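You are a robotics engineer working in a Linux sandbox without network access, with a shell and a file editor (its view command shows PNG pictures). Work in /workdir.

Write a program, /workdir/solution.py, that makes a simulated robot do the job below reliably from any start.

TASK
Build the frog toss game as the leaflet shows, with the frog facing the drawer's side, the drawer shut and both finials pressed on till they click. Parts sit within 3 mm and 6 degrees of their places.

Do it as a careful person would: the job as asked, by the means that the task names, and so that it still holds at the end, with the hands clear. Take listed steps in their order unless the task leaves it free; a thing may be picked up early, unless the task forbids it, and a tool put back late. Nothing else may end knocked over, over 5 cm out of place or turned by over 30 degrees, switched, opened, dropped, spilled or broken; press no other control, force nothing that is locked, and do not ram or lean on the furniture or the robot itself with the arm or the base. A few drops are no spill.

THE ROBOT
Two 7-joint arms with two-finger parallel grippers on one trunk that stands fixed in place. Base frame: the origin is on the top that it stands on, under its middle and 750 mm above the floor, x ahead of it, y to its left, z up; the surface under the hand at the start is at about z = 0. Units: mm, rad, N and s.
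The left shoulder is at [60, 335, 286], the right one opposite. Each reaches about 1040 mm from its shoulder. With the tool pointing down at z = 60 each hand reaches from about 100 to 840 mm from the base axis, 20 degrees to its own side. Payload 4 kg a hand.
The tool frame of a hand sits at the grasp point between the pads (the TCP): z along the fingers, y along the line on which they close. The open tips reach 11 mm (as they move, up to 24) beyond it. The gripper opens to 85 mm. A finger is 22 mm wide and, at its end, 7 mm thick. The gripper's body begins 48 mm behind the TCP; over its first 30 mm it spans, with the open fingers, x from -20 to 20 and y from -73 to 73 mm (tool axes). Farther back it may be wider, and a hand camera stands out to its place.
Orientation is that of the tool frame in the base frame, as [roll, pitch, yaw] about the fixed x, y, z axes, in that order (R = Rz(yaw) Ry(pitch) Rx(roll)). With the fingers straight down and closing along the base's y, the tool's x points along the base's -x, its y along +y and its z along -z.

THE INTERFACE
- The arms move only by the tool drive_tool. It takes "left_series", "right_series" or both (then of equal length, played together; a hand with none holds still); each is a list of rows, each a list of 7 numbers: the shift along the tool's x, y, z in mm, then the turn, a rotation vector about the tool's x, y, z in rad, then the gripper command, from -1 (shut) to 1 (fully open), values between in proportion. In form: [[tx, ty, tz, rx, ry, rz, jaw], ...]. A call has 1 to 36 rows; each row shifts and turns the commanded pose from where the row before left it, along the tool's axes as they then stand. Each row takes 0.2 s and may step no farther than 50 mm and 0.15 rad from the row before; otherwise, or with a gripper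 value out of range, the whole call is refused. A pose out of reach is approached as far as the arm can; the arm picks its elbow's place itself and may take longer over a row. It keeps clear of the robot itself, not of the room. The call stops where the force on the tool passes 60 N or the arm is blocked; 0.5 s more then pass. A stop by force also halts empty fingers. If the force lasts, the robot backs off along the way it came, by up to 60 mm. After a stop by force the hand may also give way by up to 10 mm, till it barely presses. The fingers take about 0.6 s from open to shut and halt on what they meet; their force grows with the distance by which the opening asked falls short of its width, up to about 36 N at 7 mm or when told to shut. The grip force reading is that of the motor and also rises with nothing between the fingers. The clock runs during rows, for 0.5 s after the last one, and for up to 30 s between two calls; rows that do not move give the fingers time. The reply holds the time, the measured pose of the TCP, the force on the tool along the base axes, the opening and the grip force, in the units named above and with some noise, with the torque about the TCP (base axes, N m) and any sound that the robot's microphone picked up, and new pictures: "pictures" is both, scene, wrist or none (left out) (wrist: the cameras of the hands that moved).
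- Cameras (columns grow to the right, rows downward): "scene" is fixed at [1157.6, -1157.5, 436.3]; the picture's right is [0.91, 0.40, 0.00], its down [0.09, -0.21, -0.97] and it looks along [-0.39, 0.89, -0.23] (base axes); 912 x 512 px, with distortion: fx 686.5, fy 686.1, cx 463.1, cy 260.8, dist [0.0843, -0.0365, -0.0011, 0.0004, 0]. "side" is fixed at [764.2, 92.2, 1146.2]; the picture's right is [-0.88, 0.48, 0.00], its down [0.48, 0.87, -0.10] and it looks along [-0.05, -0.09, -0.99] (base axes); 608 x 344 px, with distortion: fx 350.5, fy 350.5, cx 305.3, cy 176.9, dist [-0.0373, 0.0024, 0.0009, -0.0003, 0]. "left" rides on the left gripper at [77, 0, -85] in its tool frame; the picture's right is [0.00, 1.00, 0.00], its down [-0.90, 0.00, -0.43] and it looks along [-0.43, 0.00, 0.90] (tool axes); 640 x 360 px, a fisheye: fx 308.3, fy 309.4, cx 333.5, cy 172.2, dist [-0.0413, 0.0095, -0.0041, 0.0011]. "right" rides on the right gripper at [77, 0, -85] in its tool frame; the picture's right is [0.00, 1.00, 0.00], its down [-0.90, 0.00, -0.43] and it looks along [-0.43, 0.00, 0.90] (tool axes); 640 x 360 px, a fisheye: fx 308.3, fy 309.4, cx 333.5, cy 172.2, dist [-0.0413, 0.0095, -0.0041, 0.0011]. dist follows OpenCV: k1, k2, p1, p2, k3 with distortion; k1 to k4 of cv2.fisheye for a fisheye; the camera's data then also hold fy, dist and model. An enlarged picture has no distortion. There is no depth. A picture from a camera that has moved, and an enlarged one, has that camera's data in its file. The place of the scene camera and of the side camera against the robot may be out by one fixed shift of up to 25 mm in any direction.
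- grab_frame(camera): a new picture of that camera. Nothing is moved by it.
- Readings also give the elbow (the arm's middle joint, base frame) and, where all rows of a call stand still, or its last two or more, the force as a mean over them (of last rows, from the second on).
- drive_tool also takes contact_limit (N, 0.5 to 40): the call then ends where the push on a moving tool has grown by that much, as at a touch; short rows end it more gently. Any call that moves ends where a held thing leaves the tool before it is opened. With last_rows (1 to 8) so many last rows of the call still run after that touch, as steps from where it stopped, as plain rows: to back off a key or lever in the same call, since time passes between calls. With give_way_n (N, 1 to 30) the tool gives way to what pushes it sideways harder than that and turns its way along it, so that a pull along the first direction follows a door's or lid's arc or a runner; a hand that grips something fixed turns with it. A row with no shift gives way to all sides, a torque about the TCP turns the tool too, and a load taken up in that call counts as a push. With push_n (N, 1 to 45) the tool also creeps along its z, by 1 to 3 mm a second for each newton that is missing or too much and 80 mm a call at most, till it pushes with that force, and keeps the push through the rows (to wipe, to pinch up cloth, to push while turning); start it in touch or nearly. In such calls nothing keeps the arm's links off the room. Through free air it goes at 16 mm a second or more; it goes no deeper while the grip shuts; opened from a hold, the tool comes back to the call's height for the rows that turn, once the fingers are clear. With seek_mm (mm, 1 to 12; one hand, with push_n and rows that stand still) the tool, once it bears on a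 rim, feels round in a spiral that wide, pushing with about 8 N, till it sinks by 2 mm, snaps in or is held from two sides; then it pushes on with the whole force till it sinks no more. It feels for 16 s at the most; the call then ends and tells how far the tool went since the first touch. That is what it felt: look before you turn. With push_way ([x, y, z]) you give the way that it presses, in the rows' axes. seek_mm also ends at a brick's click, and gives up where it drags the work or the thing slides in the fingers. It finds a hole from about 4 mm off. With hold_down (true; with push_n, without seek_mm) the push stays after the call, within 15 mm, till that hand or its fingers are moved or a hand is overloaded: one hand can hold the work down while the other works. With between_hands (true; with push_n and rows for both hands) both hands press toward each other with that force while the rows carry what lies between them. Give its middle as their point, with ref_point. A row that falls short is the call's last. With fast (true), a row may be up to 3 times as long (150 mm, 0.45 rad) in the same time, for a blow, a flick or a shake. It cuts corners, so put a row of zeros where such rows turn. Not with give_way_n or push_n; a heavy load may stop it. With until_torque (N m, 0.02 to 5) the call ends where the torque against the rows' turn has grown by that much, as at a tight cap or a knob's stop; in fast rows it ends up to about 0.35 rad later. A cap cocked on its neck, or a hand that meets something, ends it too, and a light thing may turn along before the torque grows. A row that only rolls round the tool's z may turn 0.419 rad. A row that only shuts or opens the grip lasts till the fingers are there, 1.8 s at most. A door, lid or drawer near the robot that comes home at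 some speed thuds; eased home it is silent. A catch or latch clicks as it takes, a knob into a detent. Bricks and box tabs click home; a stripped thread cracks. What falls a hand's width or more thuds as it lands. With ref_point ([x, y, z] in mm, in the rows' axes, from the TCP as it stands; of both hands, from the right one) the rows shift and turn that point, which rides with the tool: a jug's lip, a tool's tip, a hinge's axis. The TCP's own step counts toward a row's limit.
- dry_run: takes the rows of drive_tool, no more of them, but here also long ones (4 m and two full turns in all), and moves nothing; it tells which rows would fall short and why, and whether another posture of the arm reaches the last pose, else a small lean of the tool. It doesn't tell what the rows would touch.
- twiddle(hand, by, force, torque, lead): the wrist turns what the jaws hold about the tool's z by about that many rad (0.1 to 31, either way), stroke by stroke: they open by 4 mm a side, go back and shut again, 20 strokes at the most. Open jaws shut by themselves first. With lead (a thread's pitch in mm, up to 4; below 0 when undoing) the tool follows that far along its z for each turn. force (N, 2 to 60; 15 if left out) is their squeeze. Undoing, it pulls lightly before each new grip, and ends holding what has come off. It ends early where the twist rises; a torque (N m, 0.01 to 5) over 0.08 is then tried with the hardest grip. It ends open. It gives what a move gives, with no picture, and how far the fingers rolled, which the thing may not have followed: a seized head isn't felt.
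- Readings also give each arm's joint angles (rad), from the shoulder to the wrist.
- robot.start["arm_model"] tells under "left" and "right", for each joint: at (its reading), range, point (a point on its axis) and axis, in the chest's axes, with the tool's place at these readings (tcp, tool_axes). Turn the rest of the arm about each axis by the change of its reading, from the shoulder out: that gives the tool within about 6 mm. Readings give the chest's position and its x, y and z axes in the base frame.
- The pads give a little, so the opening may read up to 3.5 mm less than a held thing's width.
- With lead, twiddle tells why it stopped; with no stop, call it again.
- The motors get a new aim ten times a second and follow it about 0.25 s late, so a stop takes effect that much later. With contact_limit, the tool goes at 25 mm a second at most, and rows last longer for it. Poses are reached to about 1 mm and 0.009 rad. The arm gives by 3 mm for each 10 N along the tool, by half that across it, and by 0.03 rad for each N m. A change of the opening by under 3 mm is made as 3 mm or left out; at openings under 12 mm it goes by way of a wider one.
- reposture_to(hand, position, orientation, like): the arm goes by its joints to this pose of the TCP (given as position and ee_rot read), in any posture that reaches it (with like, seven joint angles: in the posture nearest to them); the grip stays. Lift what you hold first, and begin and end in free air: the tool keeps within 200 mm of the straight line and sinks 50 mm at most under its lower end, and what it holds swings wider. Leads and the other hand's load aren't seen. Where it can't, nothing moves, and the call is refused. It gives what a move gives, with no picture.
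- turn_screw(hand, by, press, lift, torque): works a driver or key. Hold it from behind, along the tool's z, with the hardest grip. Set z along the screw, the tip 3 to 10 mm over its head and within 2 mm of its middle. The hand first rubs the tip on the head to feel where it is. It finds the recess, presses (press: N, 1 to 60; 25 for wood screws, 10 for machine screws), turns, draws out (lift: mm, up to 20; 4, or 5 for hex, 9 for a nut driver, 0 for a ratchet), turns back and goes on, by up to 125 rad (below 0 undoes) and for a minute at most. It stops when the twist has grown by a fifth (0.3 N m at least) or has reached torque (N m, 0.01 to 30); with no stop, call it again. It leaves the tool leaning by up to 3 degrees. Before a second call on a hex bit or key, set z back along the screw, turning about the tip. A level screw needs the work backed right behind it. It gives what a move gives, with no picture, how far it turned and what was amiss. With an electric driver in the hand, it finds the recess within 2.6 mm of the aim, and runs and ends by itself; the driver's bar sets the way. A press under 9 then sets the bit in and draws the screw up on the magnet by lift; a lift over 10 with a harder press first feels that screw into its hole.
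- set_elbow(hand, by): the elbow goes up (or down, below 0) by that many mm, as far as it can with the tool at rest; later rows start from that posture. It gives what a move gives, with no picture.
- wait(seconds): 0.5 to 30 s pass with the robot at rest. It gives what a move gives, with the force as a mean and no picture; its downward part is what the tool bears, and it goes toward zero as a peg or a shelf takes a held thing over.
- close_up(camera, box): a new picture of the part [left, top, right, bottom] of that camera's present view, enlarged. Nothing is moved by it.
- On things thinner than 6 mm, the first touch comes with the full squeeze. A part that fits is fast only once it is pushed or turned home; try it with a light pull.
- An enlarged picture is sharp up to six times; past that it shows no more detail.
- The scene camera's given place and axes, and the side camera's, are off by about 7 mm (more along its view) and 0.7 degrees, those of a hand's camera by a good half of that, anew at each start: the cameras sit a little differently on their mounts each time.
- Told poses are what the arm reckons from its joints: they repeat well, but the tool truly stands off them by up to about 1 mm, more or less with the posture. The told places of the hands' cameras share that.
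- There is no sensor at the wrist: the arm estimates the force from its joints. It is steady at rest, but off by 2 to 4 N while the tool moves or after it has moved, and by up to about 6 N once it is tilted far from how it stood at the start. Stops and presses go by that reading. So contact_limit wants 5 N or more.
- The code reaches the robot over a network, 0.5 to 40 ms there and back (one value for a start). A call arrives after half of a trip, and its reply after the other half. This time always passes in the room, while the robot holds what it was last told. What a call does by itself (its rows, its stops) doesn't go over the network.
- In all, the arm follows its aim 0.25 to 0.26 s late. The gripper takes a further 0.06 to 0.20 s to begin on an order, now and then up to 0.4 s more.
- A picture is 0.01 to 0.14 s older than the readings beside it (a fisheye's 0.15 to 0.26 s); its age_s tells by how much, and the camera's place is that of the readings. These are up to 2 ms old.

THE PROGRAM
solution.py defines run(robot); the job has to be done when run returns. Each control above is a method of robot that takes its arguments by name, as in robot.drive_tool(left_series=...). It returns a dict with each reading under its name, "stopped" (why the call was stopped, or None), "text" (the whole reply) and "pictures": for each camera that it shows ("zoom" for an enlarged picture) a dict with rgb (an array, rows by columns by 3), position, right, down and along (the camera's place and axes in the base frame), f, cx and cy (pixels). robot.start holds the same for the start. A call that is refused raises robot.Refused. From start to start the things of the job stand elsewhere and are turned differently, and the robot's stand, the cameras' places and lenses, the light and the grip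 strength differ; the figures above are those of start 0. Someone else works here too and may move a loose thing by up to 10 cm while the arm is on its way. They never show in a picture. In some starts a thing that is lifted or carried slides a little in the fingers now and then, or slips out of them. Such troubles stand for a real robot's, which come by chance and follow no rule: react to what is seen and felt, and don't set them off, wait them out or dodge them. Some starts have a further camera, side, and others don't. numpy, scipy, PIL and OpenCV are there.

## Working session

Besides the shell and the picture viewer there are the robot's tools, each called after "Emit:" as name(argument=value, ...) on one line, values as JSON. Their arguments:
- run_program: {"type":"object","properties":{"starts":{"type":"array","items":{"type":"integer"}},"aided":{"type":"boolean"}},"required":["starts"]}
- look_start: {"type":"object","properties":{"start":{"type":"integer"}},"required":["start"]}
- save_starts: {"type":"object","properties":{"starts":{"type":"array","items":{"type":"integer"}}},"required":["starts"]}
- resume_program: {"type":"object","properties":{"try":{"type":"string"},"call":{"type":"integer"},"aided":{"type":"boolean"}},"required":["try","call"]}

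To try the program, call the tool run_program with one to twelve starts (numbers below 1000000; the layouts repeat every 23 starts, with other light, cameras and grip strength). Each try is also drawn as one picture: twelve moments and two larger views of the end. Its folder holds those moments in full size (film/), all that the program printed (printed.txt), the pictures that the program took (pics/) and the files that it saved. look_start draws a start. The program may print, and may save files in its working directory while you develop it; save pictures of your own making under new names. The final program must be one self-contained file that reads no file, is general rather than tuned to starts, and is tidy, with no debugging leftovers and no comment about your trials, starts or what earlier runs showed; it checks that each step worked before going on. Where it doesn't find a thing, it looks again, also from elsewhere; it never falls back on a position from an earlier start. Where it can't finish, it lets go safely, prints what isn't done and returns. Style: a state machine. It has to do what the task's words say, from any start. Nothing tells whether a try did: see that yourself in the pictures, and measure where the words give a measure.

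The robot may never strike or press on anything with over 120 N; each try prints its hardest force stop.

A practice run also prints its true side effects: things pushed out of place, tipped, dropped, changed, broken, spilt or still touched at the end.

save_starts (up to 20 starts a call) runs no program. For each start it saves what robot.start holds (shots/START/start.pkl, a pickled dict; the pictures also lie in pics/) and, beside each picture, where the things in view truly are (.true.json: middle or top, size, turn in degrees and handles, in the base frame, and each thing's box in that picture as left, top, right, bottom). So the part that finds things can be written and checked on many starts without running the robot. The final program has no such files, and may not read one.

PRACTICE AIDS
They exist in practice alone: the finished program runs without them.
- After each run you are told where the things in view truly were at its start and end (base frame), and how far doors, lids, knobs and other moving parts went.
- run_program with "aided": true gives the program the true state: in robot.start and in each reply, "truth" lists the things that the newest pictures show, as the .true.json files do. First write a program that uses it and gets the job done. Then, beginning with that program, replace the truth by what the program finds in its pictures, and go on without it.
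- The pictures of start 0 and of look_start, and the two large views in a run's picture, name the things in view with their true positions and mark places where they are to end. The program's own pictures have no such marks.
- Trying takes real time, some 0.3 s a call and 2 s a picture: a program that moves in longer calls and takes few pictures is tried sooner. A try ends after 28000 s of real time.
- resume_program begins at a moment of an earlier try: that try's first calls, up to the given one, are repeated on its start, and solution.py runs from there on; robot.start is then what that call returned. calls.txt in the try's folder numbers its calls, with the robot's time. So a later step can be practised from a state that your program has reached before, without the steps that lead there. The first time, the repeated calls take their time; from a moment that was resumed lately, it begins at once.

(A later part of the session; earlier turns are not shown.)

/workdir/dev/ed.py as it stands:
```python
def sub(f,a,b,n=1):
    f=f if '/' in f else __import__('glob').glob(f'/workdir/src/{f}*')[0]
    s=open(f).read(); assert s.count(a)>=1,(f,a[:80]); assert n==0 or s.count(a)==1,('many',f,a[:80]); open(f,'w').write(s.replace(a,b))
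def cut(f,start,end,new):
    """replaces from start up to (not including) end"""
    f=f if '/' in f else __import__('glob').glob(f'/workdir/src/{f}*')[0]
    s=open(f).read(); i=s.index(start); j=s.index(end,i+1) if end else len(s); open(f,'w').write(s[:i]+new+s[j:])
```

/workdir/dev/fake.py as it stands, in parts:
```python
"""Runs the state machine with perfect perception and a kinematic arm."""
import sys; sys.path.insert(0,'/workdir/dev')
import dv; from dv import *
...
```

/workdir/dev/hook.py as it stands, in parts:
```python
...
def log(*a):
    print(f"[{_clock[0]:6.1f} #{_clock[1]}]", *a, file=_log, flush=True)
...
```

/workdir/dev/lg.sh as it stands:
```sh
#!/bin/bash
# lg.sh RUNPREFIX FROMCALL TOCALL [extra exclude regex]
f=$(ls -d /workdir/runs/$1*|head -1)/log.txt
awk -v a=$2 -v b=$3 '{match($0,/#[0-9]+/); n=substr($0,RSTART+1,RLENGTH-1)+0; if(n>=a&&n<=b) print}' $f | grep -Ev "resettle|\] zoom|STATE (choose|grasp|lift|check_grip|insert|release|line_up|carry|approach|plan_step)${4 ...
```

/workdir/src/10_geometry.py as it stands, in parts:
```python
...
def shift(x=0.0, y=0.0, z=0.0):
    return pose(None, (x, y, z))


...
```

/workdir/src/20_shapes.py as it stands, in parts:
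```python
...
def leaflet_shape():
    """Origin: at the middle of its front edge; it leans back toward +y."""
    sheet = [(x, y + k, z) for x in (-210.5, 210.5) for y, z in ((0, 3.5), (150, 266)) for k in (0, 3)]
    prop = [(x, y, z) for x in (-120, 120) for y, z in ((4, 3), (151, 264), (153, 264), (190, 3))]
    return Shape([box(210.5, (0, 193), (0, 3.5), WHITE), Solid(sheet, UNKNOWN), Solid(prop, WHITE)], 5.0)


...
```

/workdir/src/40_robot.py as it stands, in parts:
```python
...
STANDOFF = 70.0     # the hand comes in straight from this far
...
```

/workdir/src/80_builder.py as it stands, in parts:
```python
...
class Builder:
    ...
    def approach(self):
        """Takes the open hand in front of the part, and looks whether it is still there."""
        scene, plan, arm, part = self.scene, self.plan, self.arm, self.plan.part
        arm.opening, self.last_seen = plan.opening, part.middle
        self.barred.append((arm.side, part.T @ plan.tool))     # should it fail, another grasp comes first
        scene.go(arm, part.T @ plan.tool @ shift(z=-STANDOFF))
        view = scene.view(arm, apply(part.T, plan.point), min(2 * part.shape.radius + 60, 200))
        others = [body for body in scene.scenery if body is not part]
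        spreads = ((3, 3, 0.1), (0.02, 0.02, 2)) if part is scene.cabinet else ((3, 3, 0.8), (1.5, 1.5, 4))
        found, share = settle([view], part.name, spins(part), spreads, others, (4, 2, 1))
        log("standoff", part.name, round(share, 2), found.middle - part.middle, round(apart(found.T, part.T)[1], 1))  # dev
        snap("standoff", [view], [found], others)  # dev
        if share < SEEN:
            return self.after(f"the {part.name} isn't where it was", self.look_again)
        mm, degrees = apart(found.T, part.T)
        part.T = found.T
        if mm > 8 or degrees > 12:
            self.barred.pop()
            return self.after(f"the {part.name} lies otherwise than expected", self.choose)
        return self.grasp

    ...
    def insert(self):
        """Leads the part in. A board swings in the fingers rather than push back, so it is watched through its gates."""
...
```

```bash
cd /workdir/dev; cat > /tmp/e1.py <<'E'
import sys; sys.path.insert(0,'/workdir/dev')
from ed import *
sub('20','sheet = [(x, y + k, z) for x in (-210.5, 210.5) for y, z in ((0, 3.5), (150, 266)) for k in (0, 3)]','sheet = [(x, y, z) for x in (-210.5, 210.5) for y, z in ((0, 3.5), (3, 3.5), (150, 266), (153, 266), (153, 264))]')
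sub('80','part.T @ plan.tool @ shift(z=-STANDOFF))\n        log("hand over"','part.T @ plan.tool @ shift(z=-STANDOFF - 25))\n        log("hand over"')
E
python3 /tmp/e1.py;  V=1 timeout 280 python3 why.py 15 > /tmp/o1; grep -A3 "STATE plan_step \(back\|front\|side\)" /tmp/o1| cut -c1-200 | head -30; tail -2 /tmp/o1 | cut -c1-500; W=210 ./lg.sh 027_start43 305 375 "TEXT|dry|watch|entry|entered"
```

```text
    STATE plan_step back board
    plan None inf 34 21
    plan ('left', 'back board', array([-30.,   0.,  98.]), np.int64(6), 23, 23, 'lean', 20, 20) 3.49 313 1
    plan ('right', 'back board', array([50.,  0., 98.]), np.int64(6), 23, 23, 'lean', 40, 40) 6.89 459 1
--
    STATE plan_step front rail
    plan ('left', 'front rail', array([80.,  0., 22.]), np.int64(6), 23, 23, 'lean', 11, 10) 5.28 24 3
    STATE approach front rail
    STATE grasp front rail
--
    STATE plan_step side fence
    plan ('left', 'side fence', array([50.  ,  0.  , 42.15]), np.int64(6), 23, 23, 'lean', 10, 10) 1.86 890 1
    STATE approach side fence
    STATE grasp side fence
--
    STATE plan_step side fence
    plan ('left', 'side fence', array([ 0.,  0., 62.]), np.int64(6), 23, 23, 'lean', 10, 10) 1.51 365 1
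    STATE approach side fence
    STATE grasp side fence
== 15: cab [431. -53.],15 -> [410. -90.],140 rows 3165 dry 75 cpu 19 rests [] nowatch 0 []
       x1 | raise x1
[459.8 #317] lumps [(4, ([415., 184., 26.]), 1266)]
[467.8 #326] identify [415. 184. 26.] 3 tall post 8 0.87 [469.54 189.53 12.] head 95.6 tilt 90.1
[467.8 #326] plan ('left', 'tall post', ([0, 0, 92]), (22), 38, 38, 'lean', 10, 10) 0.97 944 1
[475.8 #329] standoff tall post 0.96 [0.51 -1.51 -0.63] 0.8
[482.8 #333] grasp True 22.0 22 [-0.48 0.1 0.41] [0.5 2.6 0.9]
[495.2 #340] grip tall post 2 [0.93] [0.94 0.92] [1.03 0.35 -1.74] [0.37 0.25 -0.09] w 22.0
[495.2 #340] line up [-1.09 2.43 -41.72] 0.35
[498.8 #343] grip tall post 2 [0.94] [0.94 0.95] [0.95 0.3 -1.31] [0.29 0.23 -0.19] w 22.0
[498.8 #343] line up [-0.4 0.61 0.08] 0.42
[503.8 #346] inserted [-0.21 -0.17 -0.38] [-0.2 2.2 3.7]
[503.8 #348] grip tall post 2 [0.95] [0.95 0.94] [0.67 0.29 -0.77] [0.31 0.43 -0.09] w 22.0
[503.8 #348] short -0.85 [0.16 -0.03 -0.85] 0.33
[508.9 #353] check tall post 2 0.93 [0.11 -0.06 -0.02] [0.25 0.2]
[508.9 #353] plan None inf 0 0
[508.9 #353] plan ('left', 'tall post', ([0, 0, 92]), (22), 38, 38, 'lean', 10, 10) 9.99 4809 4
[508.9 #353] plan ('left', 'tall post', ([0, 0, 92]), (22), 38, 38, 'lean', 40, 50) 9.04 153 2
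[517.1 #356] standoff tall post 0.96 [0.03 -0.33 -0.25] 0.3
[524.1 #360] grasp True 22.0 22 [-0.53 0.22 0.4] [-0.1 0.7 1.4]
[526.9 #361] STATE put_down tall post
[536.6 #364] STOP drive_tool stopped in row 18 (left hand): the force on the tool changed by as much as was asked; the commanded pose now lies on the row's line, as far along as the tool got
[536.6 #364] lowered [0.24 1.66 0.15] [0. 0.6 2.1]
[541.2 #367] STATE look_again tall post
```

```bash
cd /workdir; wc -l src/*.py; ls dev; cat dev/build.sh
```

```text
    12 src/00_head.py
   212 src/10_geometry.py
   198 src/20_shapes.py
   261 src/30_vision.py
   291 src/35_finding.py
   292 src/40_robot.py
   147 src/50_space.py
   330 src/60_grasps.py
   334 src/70_scene.py
   580 src/80_builder.py
  2657 total
all.sh
build.sh
c1.py
c2.py
c3.py
d1.py
d2.py
d3.py
dv.py
ed.py
el2.py
el3.py
el4.py
el5.py
elb.py
f2.py
f3.py
f4.py
f4b.py
f5.py
f6.py
f_cab.py
fake.py
g1.py
g2.py
hook.py
io_.py
k1.py
k2.py
l1.py
l2.py
lg.sh
lib0.py
m1.py
mkL.py
mos.py
ov.py
p1.py
p2.py
p3.py
p4.py
plot.py
pm.py
r1.py
rect.py
resume.sh
s1.py
s2.py
sheet.py
slides.py
sn.py
t1.py
t10.py
t11.py
t12.py
t13.py
t14.py
t15.py
t2.py
why.py
#!/bin/bash
# build.sh [extra dev files]: src + hooks -> solution.py
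cd /workdir; cat src/*.py "$@" > solution.py; python3 -m py_compile solution.py
```

```bash
cd /workdir; cat src/80_builder.py
```

```text
# --------------------------------------------------------------------------------------
# The state machine. Each state does one thing, checks it, and gives the next state.
# --------------------------------------------------------------------------------------

MOST_SETBACKS = 10      # for one step of the leaflet
HOVER = 22.0            # a part is carried to this far in front of its place
FINIAL_PUSH = 18.0      # N; under a harder push the finial would slide in the fingers
SEEN = 0.5              # a thing is where it is expected if this share of its edges is found
WELL_SEEN = 0.85        # with less, a held part may have slid in the fingers


def held_chain(name, grip, point):
    """A chain for a held part's pose in the tool's frame. Flat pads leave a flat part few ways to move."""
    degrees = {"frog": 8, "finial": (8, 8, 0.01), "wheel": (15, 4, 3)}.get(name)
    if degrees:
        return [Joint(grip @ shift(*point), 3, degrees), shift(*-point)]
    return loose(grip, apply(grip, point), (3, 0.8, 3), (0.7, 5, 0.7))


def slips(arm, pinch):
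    """The ways in which the held part may have slid and swung about the pinched point, in the tool's frame."""
    down, axis = unit(-arm.T[2, :3] * [1, 0, 1]), arm.grip[:3, 0] if arm.load.name == "wheel" else EY
    return [shift(*(pinch + mm * down)) @ turn(axis, degrees) @ shift(*-pinch)
            for mm in (0, 7, 14, 21, 28, -7) for degrees in (0, -9, 9, -18, 18, -28, 28, -40, 40)]


class Builder:

    def __init__(self, robot):
        self.robot, self.scene, self.steps = robot, Scene(robot), leaflet_steps()
        self.plan = self.origin = self.hold = self.last_seen = None
        self.barred, self.cabinet_way, self.cabinet_moves = [], None, 0

    def run(self):
        state = self.survey
        while state:
            log("STATE", state.__name__, self.step and self.step.name)  # dev
            checkpoint(self, state)  # dev
            try:
                state = state()
            except (Setback, self.robot.Refused) as trouble:
                state = self.after(trouble, self.recover)

    @property
    def step(self):
        """The first step of the leaflet that isn't done."""
        return next((step for step in self.steps if not step.done), None)

    @property
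    def arm(self):
        return self.plan.arm

    def after(self, trouble, state):
        """Notes a setback; gives the state that deals with it, unless there were too many."""
        step = self.step or self.steps[-1]
        step.setbacks += 1
        print(f"{step.name}: {trouble}")
        log("SETBACK", trouble)  # dev
        return state if step.setbacks <= MOST_SETBACKS else self.give_up if step.setbacks <= MOST_SETBACKS + 2 else None

    def seat(self, step):
        """The step's place, as it is in the base frame now."""
        return (step.base.part if step.base else self.scene.cabinet).T @ step.place

    def way(self, step):
        return self.scene.cabinet.T[:3, :3] @ step.way

    def goal(self, step):
        """Where the hand is to leave the step's part."""
        return self.seat(step) @ shift(0, -DRAWER_LEFT_OUT, 1.5) if step.name == "drawer" else self.seat(step)

    def seated(self, part):
        """The pose that the part has if it sits in the step's place."""
        if part.name in ("drawer", "wheel"):
            return part.T
        return min((self.seat(self.step) @ symmetry for symmetry in KINDS[part.name][2]), key=lambda T: apart(T, part.T)[1])

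    def goals(self):
        """All the poses in which the part fits the step's place, and the vector to where it comes from."""
        step = self.step
        return [self.goal(step) @ symmetry for symmetry in step.turns], -self.way(step) * (step.stroke + HOVER)

    def choose_symmetry(self):
        """Of the turns in which the held part fits its place, takes the one that keeps the hand as it was planned."""
        step, plan = self.step, self.plan
        plan.symmetry = min(step.turns, key=lambda S: apart(self.goal(step) @ S @ inv(self.arm.grip), plan.target @ plan.tool)[1])

    def tool_before_entry(self, gap, lift=0.0):
        """The tool's pose with the held part lined up, this far from entering its place."""
        step = self.step
        part = moved(self.goal(step) @ self.plan.symmetry, lift * EZ - self.way(step) * (step.stroke + gap))
        return part @ inv(self.arm.grip)

    # ---- finding and planning ----

    def survey(self):
        if self.plan and self.arm.load:
            return self.put_back
        self.scene.survey()
        return self.choose

    def choose(self):
        """Decides what is to be done next."""
        step = self.step
        if any(arm.load for arm in self.scene.arms):
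            return self.check_grip
        if not step:
            return self.inspect
        if step.part:
            return self.shut_drawer if step.name == "drawer" else self.press_finial
        parts = [part for part in self.scene.loose if part.name == step.name]
        if not parts:
            return self.search
        for part in parts:
            if step.takes(part, self.goal(step)):
                self.scene.build_in(part, self.seated(part))
                return self.accept(part)
        return self.make_room if step.name == "drawer" else self.plan_step

    def search(self):
        """Looks for a missing part: where it was last seen, then all over the table."""
        scene, name = self.scene, self.step.name
        spots = [] if self.last_seen is None else [self.last_seen]
        spots += [None] + [body.middle for body in [scene.cabinet] + scene.fixtures[:2]]
        for spot in spots:
            scene.survey() if spot is None else scene.search(spot)
            if any(part.name == name for part in scene.loose):
                return self.choose
        self.step.setbacks += 3
        return self.after("it wasn't found", self.choose)

    def make_room(self):
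        """Sees to it that the cabinet stands where the drawer can go in and the hands can work."""
        scene, cabinet = self.scene, self.scene.cabinet
        others = [body for body in scene.obstacles if body is not cabinet]
        for place, in_the_way in cabinet_places(cabinet, scene.table, others, 12 + 25 * self.cabinet_moves)[::3]:
            log("place", show(place), [b.name for b in in_the_way])  # dev
            if in_the_way:
                lane = Body(Shape([box(150, (-300, 115), (0, 50), UNKNOWN)], 1e3), place)
                self.plan = self.plan_rest(in_the_way[0], also=[lane])
            elif apart(place, cabinet.T)[0] < 0.5 and apart(place, cabinet.T)[1] < 0.5:
                return self.plan_step
            else:
                self.plan, self.cabinet_way = cabinet_plan(scene.arms, cabinet, place, others, self.barred) or (None, None)
            if self.plan:
                return self.approach
        return self.plan_step

    def plan_rest(self, part, goals=(), came_from=None, also=()):
        """A plan to put a part down on a free spot, the better to take it to a goal from there."""
        scene = self.scene
        spots = free_spots(scene.table, [b for b in scene.obstacles if b is not part] + list(also), [part.middle, scene.cabinet.middle], 3)
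        return rest_plan(scene.arms, part, spots, scene.obstacles, self.barred, goals, came_from)

    def plan_step(self):
        """Chooses the part, the hand and the grasp. A part that can't go to its place at once is put down
        another way first, or handed over."""
        scene, (goals, came_from) = self.scene, self.goals()
        parts = [part for part in scene.loose if part.name == self.step.name]
        self.plan = best_plan(scene.arms, parts, [(goal, 0) for goal in goals], scene.obstacles, came_from, True, self.barred)
        for part in parts if not self.plan or self.plan.cost > 11 else ():
            if part.name in RESTS:
                detour = self.plan_rest(part, goals[::len(goals) // 8 + 1], came_from)
                if detour and (not self.plan or detour.cost < self.plan.cost + 2 * self.plan.final):
                    self.plan = detour
            elif KINDS[part.name][0] == WHITE:
                self.plan = self.plan or handover_plan(scene.arms, part, goals, scene.obstacles, came_from, self.barred)
        return self.approach if self.plan else self.after("no grasp was found", self.survey)

    # ---- taking a part ----

    def approach(self):
        """Takes the open hand in front of the part, and looks whether it is still there."""
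        scene, plan, arm, part = self.scene, self.plan, self.arm, self.plan.part
        arm.opening, self.last_seen = plan.opening, part.middle
        self.barred.append((arm.side, part.T @ plan.tool))     # should it fail, another grasp comes first
        scene.go(arm, part.T @ plan.tool @ shift(z=-STANDOFF))
        view = scene.view(arm, apply(part.T, plan.point), min(2 * part.shape.radius + 60, 200))
        others = [body for body in scene.scenery if body is not part]
        spreads = ((3, 3, 0.1), (0.02, 0.02, 2)) if part is scene.cabinet else ((3, 3, 0.8), (1.5, 1.5, 4))
        found, share = settle([view], part.name, spins(part), spreads, others, (4, 2, 1))
        log("standoff", part.name, round(share, 2), found.middle - part.middle, round(apart(found.T, part.T)[1], 1))  # dev
        snap("standoff", [view], [found], others)  # dev
        if share < SEEN:
            return self.after(f"the {part.name} isn't where it was", self.look_again)
        mm, degrees = apart(found.T, part.T)
        part.T = found.T
        if mm > 8 or degrees > 12:
            self.barred.pop()
            return self.after(f"the {part.name} lies otherwise than expected", self.choose)
        return self.grasp

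    def look_again(self):
        if self.plan.part is self.scene.cabinet:
            return self.survey
        seat = self.goal(self.step) @ self.plan.symmetry
        near_seat = self.plan.final and np.linalg.norm(seat[:3, 3] - self.plan.part.T[:3, 3]) < 30
        if not self.scene.look_again(self.plan.part, [seat] * int(near_seat)):
            self.scene.search(self.last_seen)
        return self.choose

    def grasp(self):
        if not self.take(self.plan):
            return self.after(f"the fingers missed the {self.plan.part.name}", self.look_again)
        self.origin = self.plan.part.T
        return self.shift_cabinet if self.plan.part is self.scene.cabinet else self.lift

    def take(self, plan):
        """Brings the open fingers round the part and shuts them. If they hold it, this is the plan from now on."""
        arm, part, tool = plan.arm, plan.part, plan.part.T @ plan.tool
        arm.straight(tool @ shift(z=20 - STANDOFF))
        reached = arm.creep(tool @ shift(z=-6), 4.0, 10) and arm.creep(arm.corrected(tool), 3.0, 10)
        if reached:
            arm.shut_on(plan.width)
        log("grasp", reached, arm.width, plan.width, (inv(tool) @ arm.T)[:3, 3], arm.force)  # dev
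        if not reached or not -(9 if part.name == "wheel" else 5.5) < arm.width - plan.width < 5:
            arm.let_go(plan.opening)
            return False
        arm.load, arm.grip, arm.held_width, arm.clicked = part, inv(tool) @ part.T, arm.width, False
        self.plan, self.hold = plan, held_chain(part.name, arm.grip, plan.point)
        return True

    def lift(self):
        arm = self.arm
        if not arm.creep(moved(arm.aim, 40 * EZ), 4.0, 25):
            raise Setback(f"the {arm.load.name} didn't come up: {arm.stopped}")
        return self.check_grip

    def check_grip(self):
        """Tells by the opening whether the part is still in the hand."""
        arm, plan = self.arm, self.plan
        if arm.width < min(arm.held_width - 1.5, 4):
            return self.dropped
        if plan.failures > 1:
            return self.put_back
        return self.carry if plan.final else self.hand_over if plan.handover else self.put_down

    def measure_grip(self, ahead):
        """Fits the held part, and what lies up to the vector ahead of it, in the cameras of both hands."""
        scene, arm, part = self.scene, self.arm, self.arm.load
        point, size = part.middle + ahead / 2, 2 * part.shape.radius + 55 + np.linalg.norm(ahead)
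        wobble = Joint(np.eye(4), 0.6, 0.08)
        views = [scene.view(arm, point, size, wobble) or scene.view(arm, wobble=wobble)]
        views += filter(None, [scene.view(scene.other(arm), point, size, Joint(np.eye(4), 1.0, 0.15))])
        chain, joint = [arm.T, wobble] + self.hold, self.hold[0]
        before, rest = joint.T, joint.rest

        def trial(slip, reaches, handicap=0.05, **options):
            joint.T, joint.rest = slip @ before, slip @ rest
            return fit(views, [(part, chain)], [joint], scene.scenery, reaches, **options)[0] - handicap, joint.T, joint.rest

        results = [trial(np.eye(4), (3, 1.5, 1), 0)]
        if results[0][0] < (WELL_SEEN if len(views) > 1 else SEEN):
            likely = sorted(slips(arm, before[:3, 3]), key=lambda slip: -trial(slip, (5, 2.5), most=60)[0])
            results += [trial(slip, (5, 2.5, 1.5, 1)) for slip in likely[:4]]
        _, joint.T, joint.rest = max(results, key=lambda result: result[0])
        shares = scene.measure(views, (3, 1.5, 1, 1), [(part, chain)], [joint])
        part.T = chain_pose(chain)[0]
        arm.grip = inv(arm.T) @ part.T
        log("grip", part.name, len(views), np.array([r[0] for r in results]), np.array(list(shares.values())[:2]), apply(arm.grip, self.plan.point) - apply(inv(self.plan.tool), self.plan.point), np.degrees(rotvec(arm.grip @ self.plan.tool)), "w", arm.width)  # dev
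        snap("grip", views, [part, scene.cabinet] + list(scene.built), scene.scenery)  # dev
        return shares

    def measure_entry(self):
        """Measures the held part against its place."""
        way = self.way(self.step)
        gap = (self.tool_before_entry(0) - self.arm.T)[:3, 3] @ way
        return self.measure_grip((18 + max(gap, 0)) * way)

    def dropped(self):
        """Looks for a part that has slipped out of the fingers: it may have fallen back, or into its place."""
        scene, arm, part = self.scene, self.arm, self.plan.part
        arm.load, self.last_seen = None, part.middle
        arm.set_opening(self.plan.opening)
        trouble = f"the {part.name} slipped out of the fingers"
        if part is scene.cabinet:
            part.T = shift(*part.T[:2, 3]) @ turn(EZ, heading(part.T))
            return self.after(trouble, self.find_cabinet)
        for T in (self.origin, self.plan.target):
            if np.linalg.norm((T - part.T)[:2, 3]) < 20:
                part.T = T
                return self.after(trouble, self.look_again)
        scene.loose.remove(part)
        return self.after(trouble, self.search)

    def find_cabinet(self):
        """A free hand looks where the cabinet stands."""
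        scene, self.plan.cabinet_checked = self.scene, True
        scene.look_for_cabinet(scene.other(self.arm) if self.arm.load else self.arm)
< truncated lines 292-302 >
        taker.opening = plan.opening if plan else OPEN
        legs = plan and scene.way(taker, part.T @ plan.tool @ shift(z=-STANDOFF - 25))
        log("hand over", plan, legs)  # dev
        scene.travel(taker, legs)
        if not legs or self.measure_grip(np.zeros(3))[part] < SEEN or not self.take(plan):
            self.plan.failures += 1
            return self.after(f"the other hand can't take the {part.name}", self.check_grip)
        giver.let_go(release)
        scene.park(giver)
        self.origin = resting(part.name, EZ, apply(self.origin, part.shape.middle) - 3 * EZ, heading(part.T))
        return self.check_grip

    # ---- putting down ----

    def shift_cabinet(self):
        """Lifts the cabinet a little, takes it to its new place and looks where it has come to stand."""
        arm, cabinet = self.arm, self.scene.cabinet
        stops = [arm.aim] + [T @ inv(arm.grip) for T in self.cabinet_way]
        legs = [Leg(A, B) for A, B in zip(stops, stops[1:])]
        if not arm.can_follow(legs):
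            self.arm.let_go(self.plan.release)
            return self.after("the arm can't take the cabinet that way", self.choose)
        if not arm.follow([T for leg in legs for T in leg.steps(0.4)]):
            raise Setback(f"the cabinet didn't get to its place: {arm.stopped}")
        self.cabinet_moves += 1
        log("carried", arm.force, arm.width, (arm.T - arm.aim)[:3, 3])  # dev
        down = moved(arm.aim, (self.origin @ inv(arm.grip) - arm.aim)[2, 3] * EZ)
        arm.straight(moved(down, 10 * EZ), 0.4)
        arm.creep(down, 2.0, 30)
        log("set down", arm.force, arm.width, (arm.T - arm.aim)[:3, 3])  # dev
        cabinet.T = shift(*cabinet.T[:2, 3]) @ turn(EZ, heading(cabinet.T))
        self.arm.let_go(self.plan.release)
        views = self.scene.look_round(apply(cabinet.T, (0, 0, DECK)), 330, 2, (), cabinet, (330,), (50, 65), [arm])
        before = cabinet.T  # dev
        self.scene.locate_cabinet(views)
        log("cabinet now", show(cabinet.T), np.array(apart(before, cabinet.T)))  # dev
        return self.choose

    def put_down(self):
        """Lowers the held part to its rest, lets go and looks how it has come to lie."""
        part = self.plan.part
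        self.lower(self.plan.target)
        part.rests.append(self.plan.target[2, :3])
        self.step.regrasps += 1
        return self.look_again if self.step.regrasps < 4 else self.after(f"the {part.name} is hard to turn over", self.look_again)

    def lower(self, target):
        arm = self.arm
        tool = target @ inv(arm.grip)
        self.scene.go(arm, moved(tool, (20 + SAG) * EZ))
        arm.creep(moved(tool, -0.5 * EZ), 2.5, 7)
        log("lowered", (arm.T - tool)[:3, 3], arm.force)  # dev
        self.last_seen = arm.load.middle
        self.arm.let_go(self.plan.release)

    # ---- building a part in ----

    def carry(self):
        """Takes the part over its place, and the other hand to where it can watch."""
        scene, arm = self.scene, self.arm
        self.choose_symmetry()
        hover = [self.tool_before_entry(HOVER, lift) for lift in (SAG, SAG / 2, 0)]
        scene.go(arm, next((T for T in hover if posture(arm.side, T)[2] > 0.03), hover[-1]))
        self.watch()
        return self.line_up

    def watch(self):
        scene, arm, part, step = self.scene, self.arm, self.plan.part, self.step
        seated = self.tool_before_entry(-step.stroke)
        passing = [Body(arm.gripper.shape, T) for T in (seated, between(arm.aim, seated, 0.5), seated @ shift(z=-STANDOFF))]
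        points = apply(self.tool_before_entry(6) @ arm.grip, leading_corners(part.name))
        points = np.vstack([points, points + 10 * self.way(step) + 5 * EZ, part.middle])
        hidden_by = [body for body in scene.obstacles if body is not part]
        closing, far = arm.T[:3, 1], 170 + 1.2 * part.shape.radius

        def worth(sights):
            return -14 * np.abs(np.abs(sights @ closing) - 0.72) + 8 * sights[:, 2]

        distances, above = (far, far + 60, far + 130), np.array([part.middle, part.middle + part.shape.radius * self.way(step) + 60 * EZ])
        legs = scene.find_vantage(scene.other(arm), points, hidden_by, worth, distances, (20, 30, 42), passing)
        if legs is None:
            legs = scene.find_vantage(scene.other(arm), above, hidden_by, worth, np.add(distances, 60), (35, 50, 65), passing)
        scene.travel(scene.other(arm), legs)
        log("watch", legs and unit(points.mean(0) - (scene.other(arm).T @ arm.camera)[:3, 3]), closing)  # dev

    def line_up(self):
        """Measures the part against its place and corrects, till it is right in front of it."""
        arm, plan, part, step = self.arm, self.plan, self.plan.part, self.step
        for _ in range(5):
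            shares = self.measure_entry()
            if shares[step.base.part if step.base else self.scene.cabinet] < 0.35 and not plan.cabinet_checked:
                return self.after("its place isn't seen where it was", self.find_cabinet)
            if shares[part] < 0.35:
                plan.failures += 1
                return self.after(f"the {part.name} isn't seen in the hand", self.check_grip)
            self.choose_symmetry()
            tool = self.tool_before_entry(6)
            mm, degrees = apart(tool @ arm.grip, part.T)
            log("line up", (tool @ arm.grip - part.T)[:3, 3], round(degrees, 2))  # dev
            if mm < 2.5 and degrees < 1.5:
                break
            aside = np.linalg.norm(np.cross((tool - arm.T)[:3, 3], self.way(step)))
            if not arm.creep(tool if degrees < 4 and aside < 8 else self.tool_before_entry(HOVER), 5.0, 12, rest=2):
                return self.back_off
        return self.insert

    def on_course(self, depth):
        """Measures whether the held part has got this deep, unswerved."""
        self.measure_entry()
        mm, degrees = apart(self.tool_before_entry(-depth) @ self.arm.grip, self.plan.part.T)
        log("on course", depth, round(mm, 2), round(degrees, 2), self.arm.force)  # dev
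        return mm < 3 and degrees < 2.5

    def insert(self):
        """Leads the part in. A board swings in the fingers rather than push back, so it is watched through its gates."""
        arm, part, step = self.arm, self.plan.part, self.step
        board, going = KINDS[step.name][0] == WHITE, True
        for gate in step.gates:
            if gate and not (arm.creep(self.tool_before_entry(6 - gate), 3.0, 12) and self.on_course(gate - 6)):
                return self.back_off
            arm.creep(self.tool_before_entry(2 - gate), 2.0, 12)
            log("entry", (arm.T - arm.aim)[:3, 3], arm.force)  # dev
            going = arm.creep(arm.corrected(self.tool_before_entry(-gate - min(step.stroke + 1, 10))), 1.5, 9 if board else 16)
            log("entered", (arm.T - arm.aim)[:3, 3], arm.force)  # dev
            if board and not self.on_course(gate + 10):
                return self.back_off
        if board or (going and step.stroke > 9):
            arm.creep(self.tool_before_entry(-step.stroke - 1), 3.0, 12)
        log("inserted", (arm.T - self.tool_before_entry(-step.stroke))[:3, 3], arm.force)  # dev
        if board or (step.name == "finial" and arm.clicked):
            return self.release
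        self.measure_entry()
        short = (self.goal(step) - part.T)[:3, 3] @ self.way(step)
        log("short", round(short, 2), (inv(self.goal(step) @ self.plan.symmetry) @ part.T)[:3, 3], round(misfit(part.name, part.T, self.goal(step))[1], 2))  # dev
        if short > {"drawer": 15, "finial": step.stroke - 2}.get(step.name, 2.5):
            return self.back_off
        return self.push_finial if step.name == "finial" else self.release

    def back_off(self):
        arm = self.arm
        arm.creep(moved(arm.aim, self.way(self.step) * ((self.tool_before_entry(10) - arm.T)[:3, 3] @ self.way(self.step))), 3.0, 25, rest=2)
        arm.resettle()
        self.plan.failures += 0.5
        return self.after(f"the {self.plan.part.name} didn't go in", self.check_grip)

    def push_finial(self):
        """Pushes the finial on as hard as the fingers' hold allows."""
        self.arm.press(FINIAL_PUSH)
        log("push", self.arm.force, self.arm.T[:3, 3], self.arm.width)  # dev
        return self.release

    def release(self):
        """Lets go of the part, and looks whether it sits in its place."""
        scene, step, part = self.scene, self.step, self.plan.part
        self.arm.let_go(self.plan.release)
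        self.last_seen, step.clicked = part.middle, part.name == "finial" and self.arm.clicked
        scene.build_in(part, self.seated(part))
        if self.look_at(part) > SEEN and step.takes(part, self.goal(step)) or step.clicked:
            return self.accept(part)
        scene.take_out(part)
        return self.after(f"the {part.name} doesn't sit in its place", self.look_again)

    def accept(self, part):
        step = self.step
        step.part, self.barred = part, []
        step.done = step.name != "drawer" and (step.name != "finial" or step.clicked)
        return self.choose

    def look_at(self, part):
        """Measures a built-in part from where the hands are. Gives the share of its edges found."""
        scene = self.scene
        views = [scene.view(arm, part.middle, 2 * part.shape.radius + 75, Joint(np.eye(4), 1.0, 0.15)) for arm in scene.arms]
        views = [view for view in views if view]
        share = scene.measure(views, (4, 2, 1))[part]
        log("check", part.name, len(views), round(share, 2), (inv(self.seat(self.step)) @ part.T)[:3, 3], np.array(misfit(part.name, part.T, self.seat(self.step))))  # dev
        snap("check", views, [part, scene.cabinet], scene.scenery)  # dev
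        return share

    def shut_fingers_at(self, part, options):
        """Takes the shut fingers of a hand to the easiest of some poses at a part; each option lists the poses it has to reach."""
        obstacles = self.scene.obstacles
        others = [body for body in obstacles if body is not part]
        costs = {(arm, k): awkwardness(arm.side, np.array(poses), 0).max() + 1.5 * (arm is not self.arm) + apart(arm.T, poses[0])[1] / 90
                 for arm in self.scene.arms for k, poses in enumerate(options)}
        for arm, k in sorted((option for option in costs if np.isfinite(costs[option])), key=costs.get):
            if all(room(arm.side, T, 0, bodies)[0] for T, bodies in zip(options[k], (obstacles, others))):
                arm.opening = 0
                self.scene.go(arm, options[k][0] @ shift(z=-STANDOFF))
                if not arm.creep(options[k][0], 5.0, 12):
                    raise Setback("something is in the fingers' way")
                return arm, options[k]
        raise Setback("no hand can get there")

    def shut_drawer(self):
        """Pushes the knob with the side of the shut fingers."""
        step, drawer, way = self.step, self.step.part, self.way(self.step)
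        tools = [shift(0, -42 - abs(lean) / 6, 22) @ turn(EY, aside) @ turn(EX, lean) @ shift(z=12) @ turn(EZ, degrees) @ DOWN
                 for degrees in (-90, 90) for lean in (0, 12, 24, -12, -20) for aside in (0, -15, 15, -30, 30)]
        arm, (_, home) = self.shut_fingers_at(drawer, [(drawer.T @ shift(y=-10) @ tool, self.seat(step) @ tool) for tool in tools])
        arm.creep(moved(home, -8 * way), 4.0, 15)
        arm.creep(moved(home, 2.5 * way), 1.5, 25)
        log("shut", (arm.T - home)[:3, 3], arm.force)  # dev
        self.scene.built[drawer].reset(step.place @ shift(y=min((arm.T - home)[:3, 3] @ way, 0)))
        arm.straight(moved(arm.aim, -12 * way))
        arm.straight(arm.aim @ shift(z=-STANDOFF), rest=2)
        arm.resettle()
        step.done = self.look_at(drawer) > SEEN and self.drawer_gap() < 1.5
        return self.choose if step.done else self.after("the drawer isn't shut", self.choose)

    def drawer_gap(self):
        step = self.steps[0]
        return (self.seat(step) - step.part.T)[:3, 3] @ self.way(step)

    def press_finial(self):
        """Presses on the finial's top with the shut fingers till it clicks."""
        step, finial = self.step, self.step.part
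        top = self.seat(step) @ shift(z=finial.shape.high[2] + finger_tip(0) + 10)
        arm, _ = self.shut_fingers_at(finial, [(top @ turn(EZ, degrees) @ turn(EY, lean) @ DOWN,)
                                               for degrees in range(0, 360, 30) for lean in (0, -8, 8)])
        arm.clicked = False
        arm.creep(moved(arm.aim, -11 * EZ), 2.0, 8)
        for force in (30, 45):
            if not arm.clicked:
                arm.press(force)
                log("press", force, arm.force, arm.T[:3, 3] - top[:3, 3], arm.width)  # dev
        arm.straight(moved(arm.aim, STANDOFF * EZ), rest=2)
        arm.resettle()
        share = self.look_at(finial)
        step.done = arm.clicked or (step.setbacks > 0 and share > SEEN and misfit("finial", finial.T, self.seat(step))[0] < 1)
        return self.choose if step.done else self.after("the finial didn't click", self.choose)

    # ---- trouble, and the end ----

    def recover(self):
        for arm in self.scene.arms:
            if arm.T[2, 3] < 200:
                arm.creep(moved(arm.T, 40 * EZ), 5.0, 20, rest=2)
            arm.resettle()
        if self.plan and self.arm.load:
            self.plan.failures += 1
            return self.check_grip if self.plan.cabinet_checked or self.arm.width < 1 else self.find_cabinet
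        return self.survey

    def put_back(self):
        """Puts the held part back where it came from, to take it another way."""
        self.lower(self.origin)
        return self.look_again

    def give_up(self):
        """Puts what the hand holds back where it came from."""
        if self.plan and self.arm.load:
            self.lower(self.origin)
        return self.finish

    def inspect(self):
        """Looks at the finished game from several sides."""
        scene, first = self.scene, self.steps[0]
        views = scene.look_round(apply(scene.cabinet.T, (0, -10, DECK + 20)), 380, 4, (), scene.cabinet, (400,), (45, 60))
        shares = scene.measure(views, (4, 2, 1))
        log("inspect", len(views), np.array(list(shares.values())), np.array(misfit("drawer", first.part.T, self.seat(first))))  # dev
        snap("inspect", views, list(scene.built), scene.scenery)  # dev
        if shares[first.part] > SEEN and self.drawer_gap() > 1.5:
            first.done = False
            return self.after("it has come open", self.choose)
        for step in self.steps:
            step.done = shares[step.part] > 0.25
        return self.finish

    def finish(self):
        for arm in self.scene.arms:
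            self.scene.park(arm)
        undone = [step.name for step in self.steps if not step.done]
        print("Not done: " + ", ".join(undone) if undone else "The game is built.")


def run(robot):
    robot = Spy(robot)  # dev
    Builder(robot).run()
```

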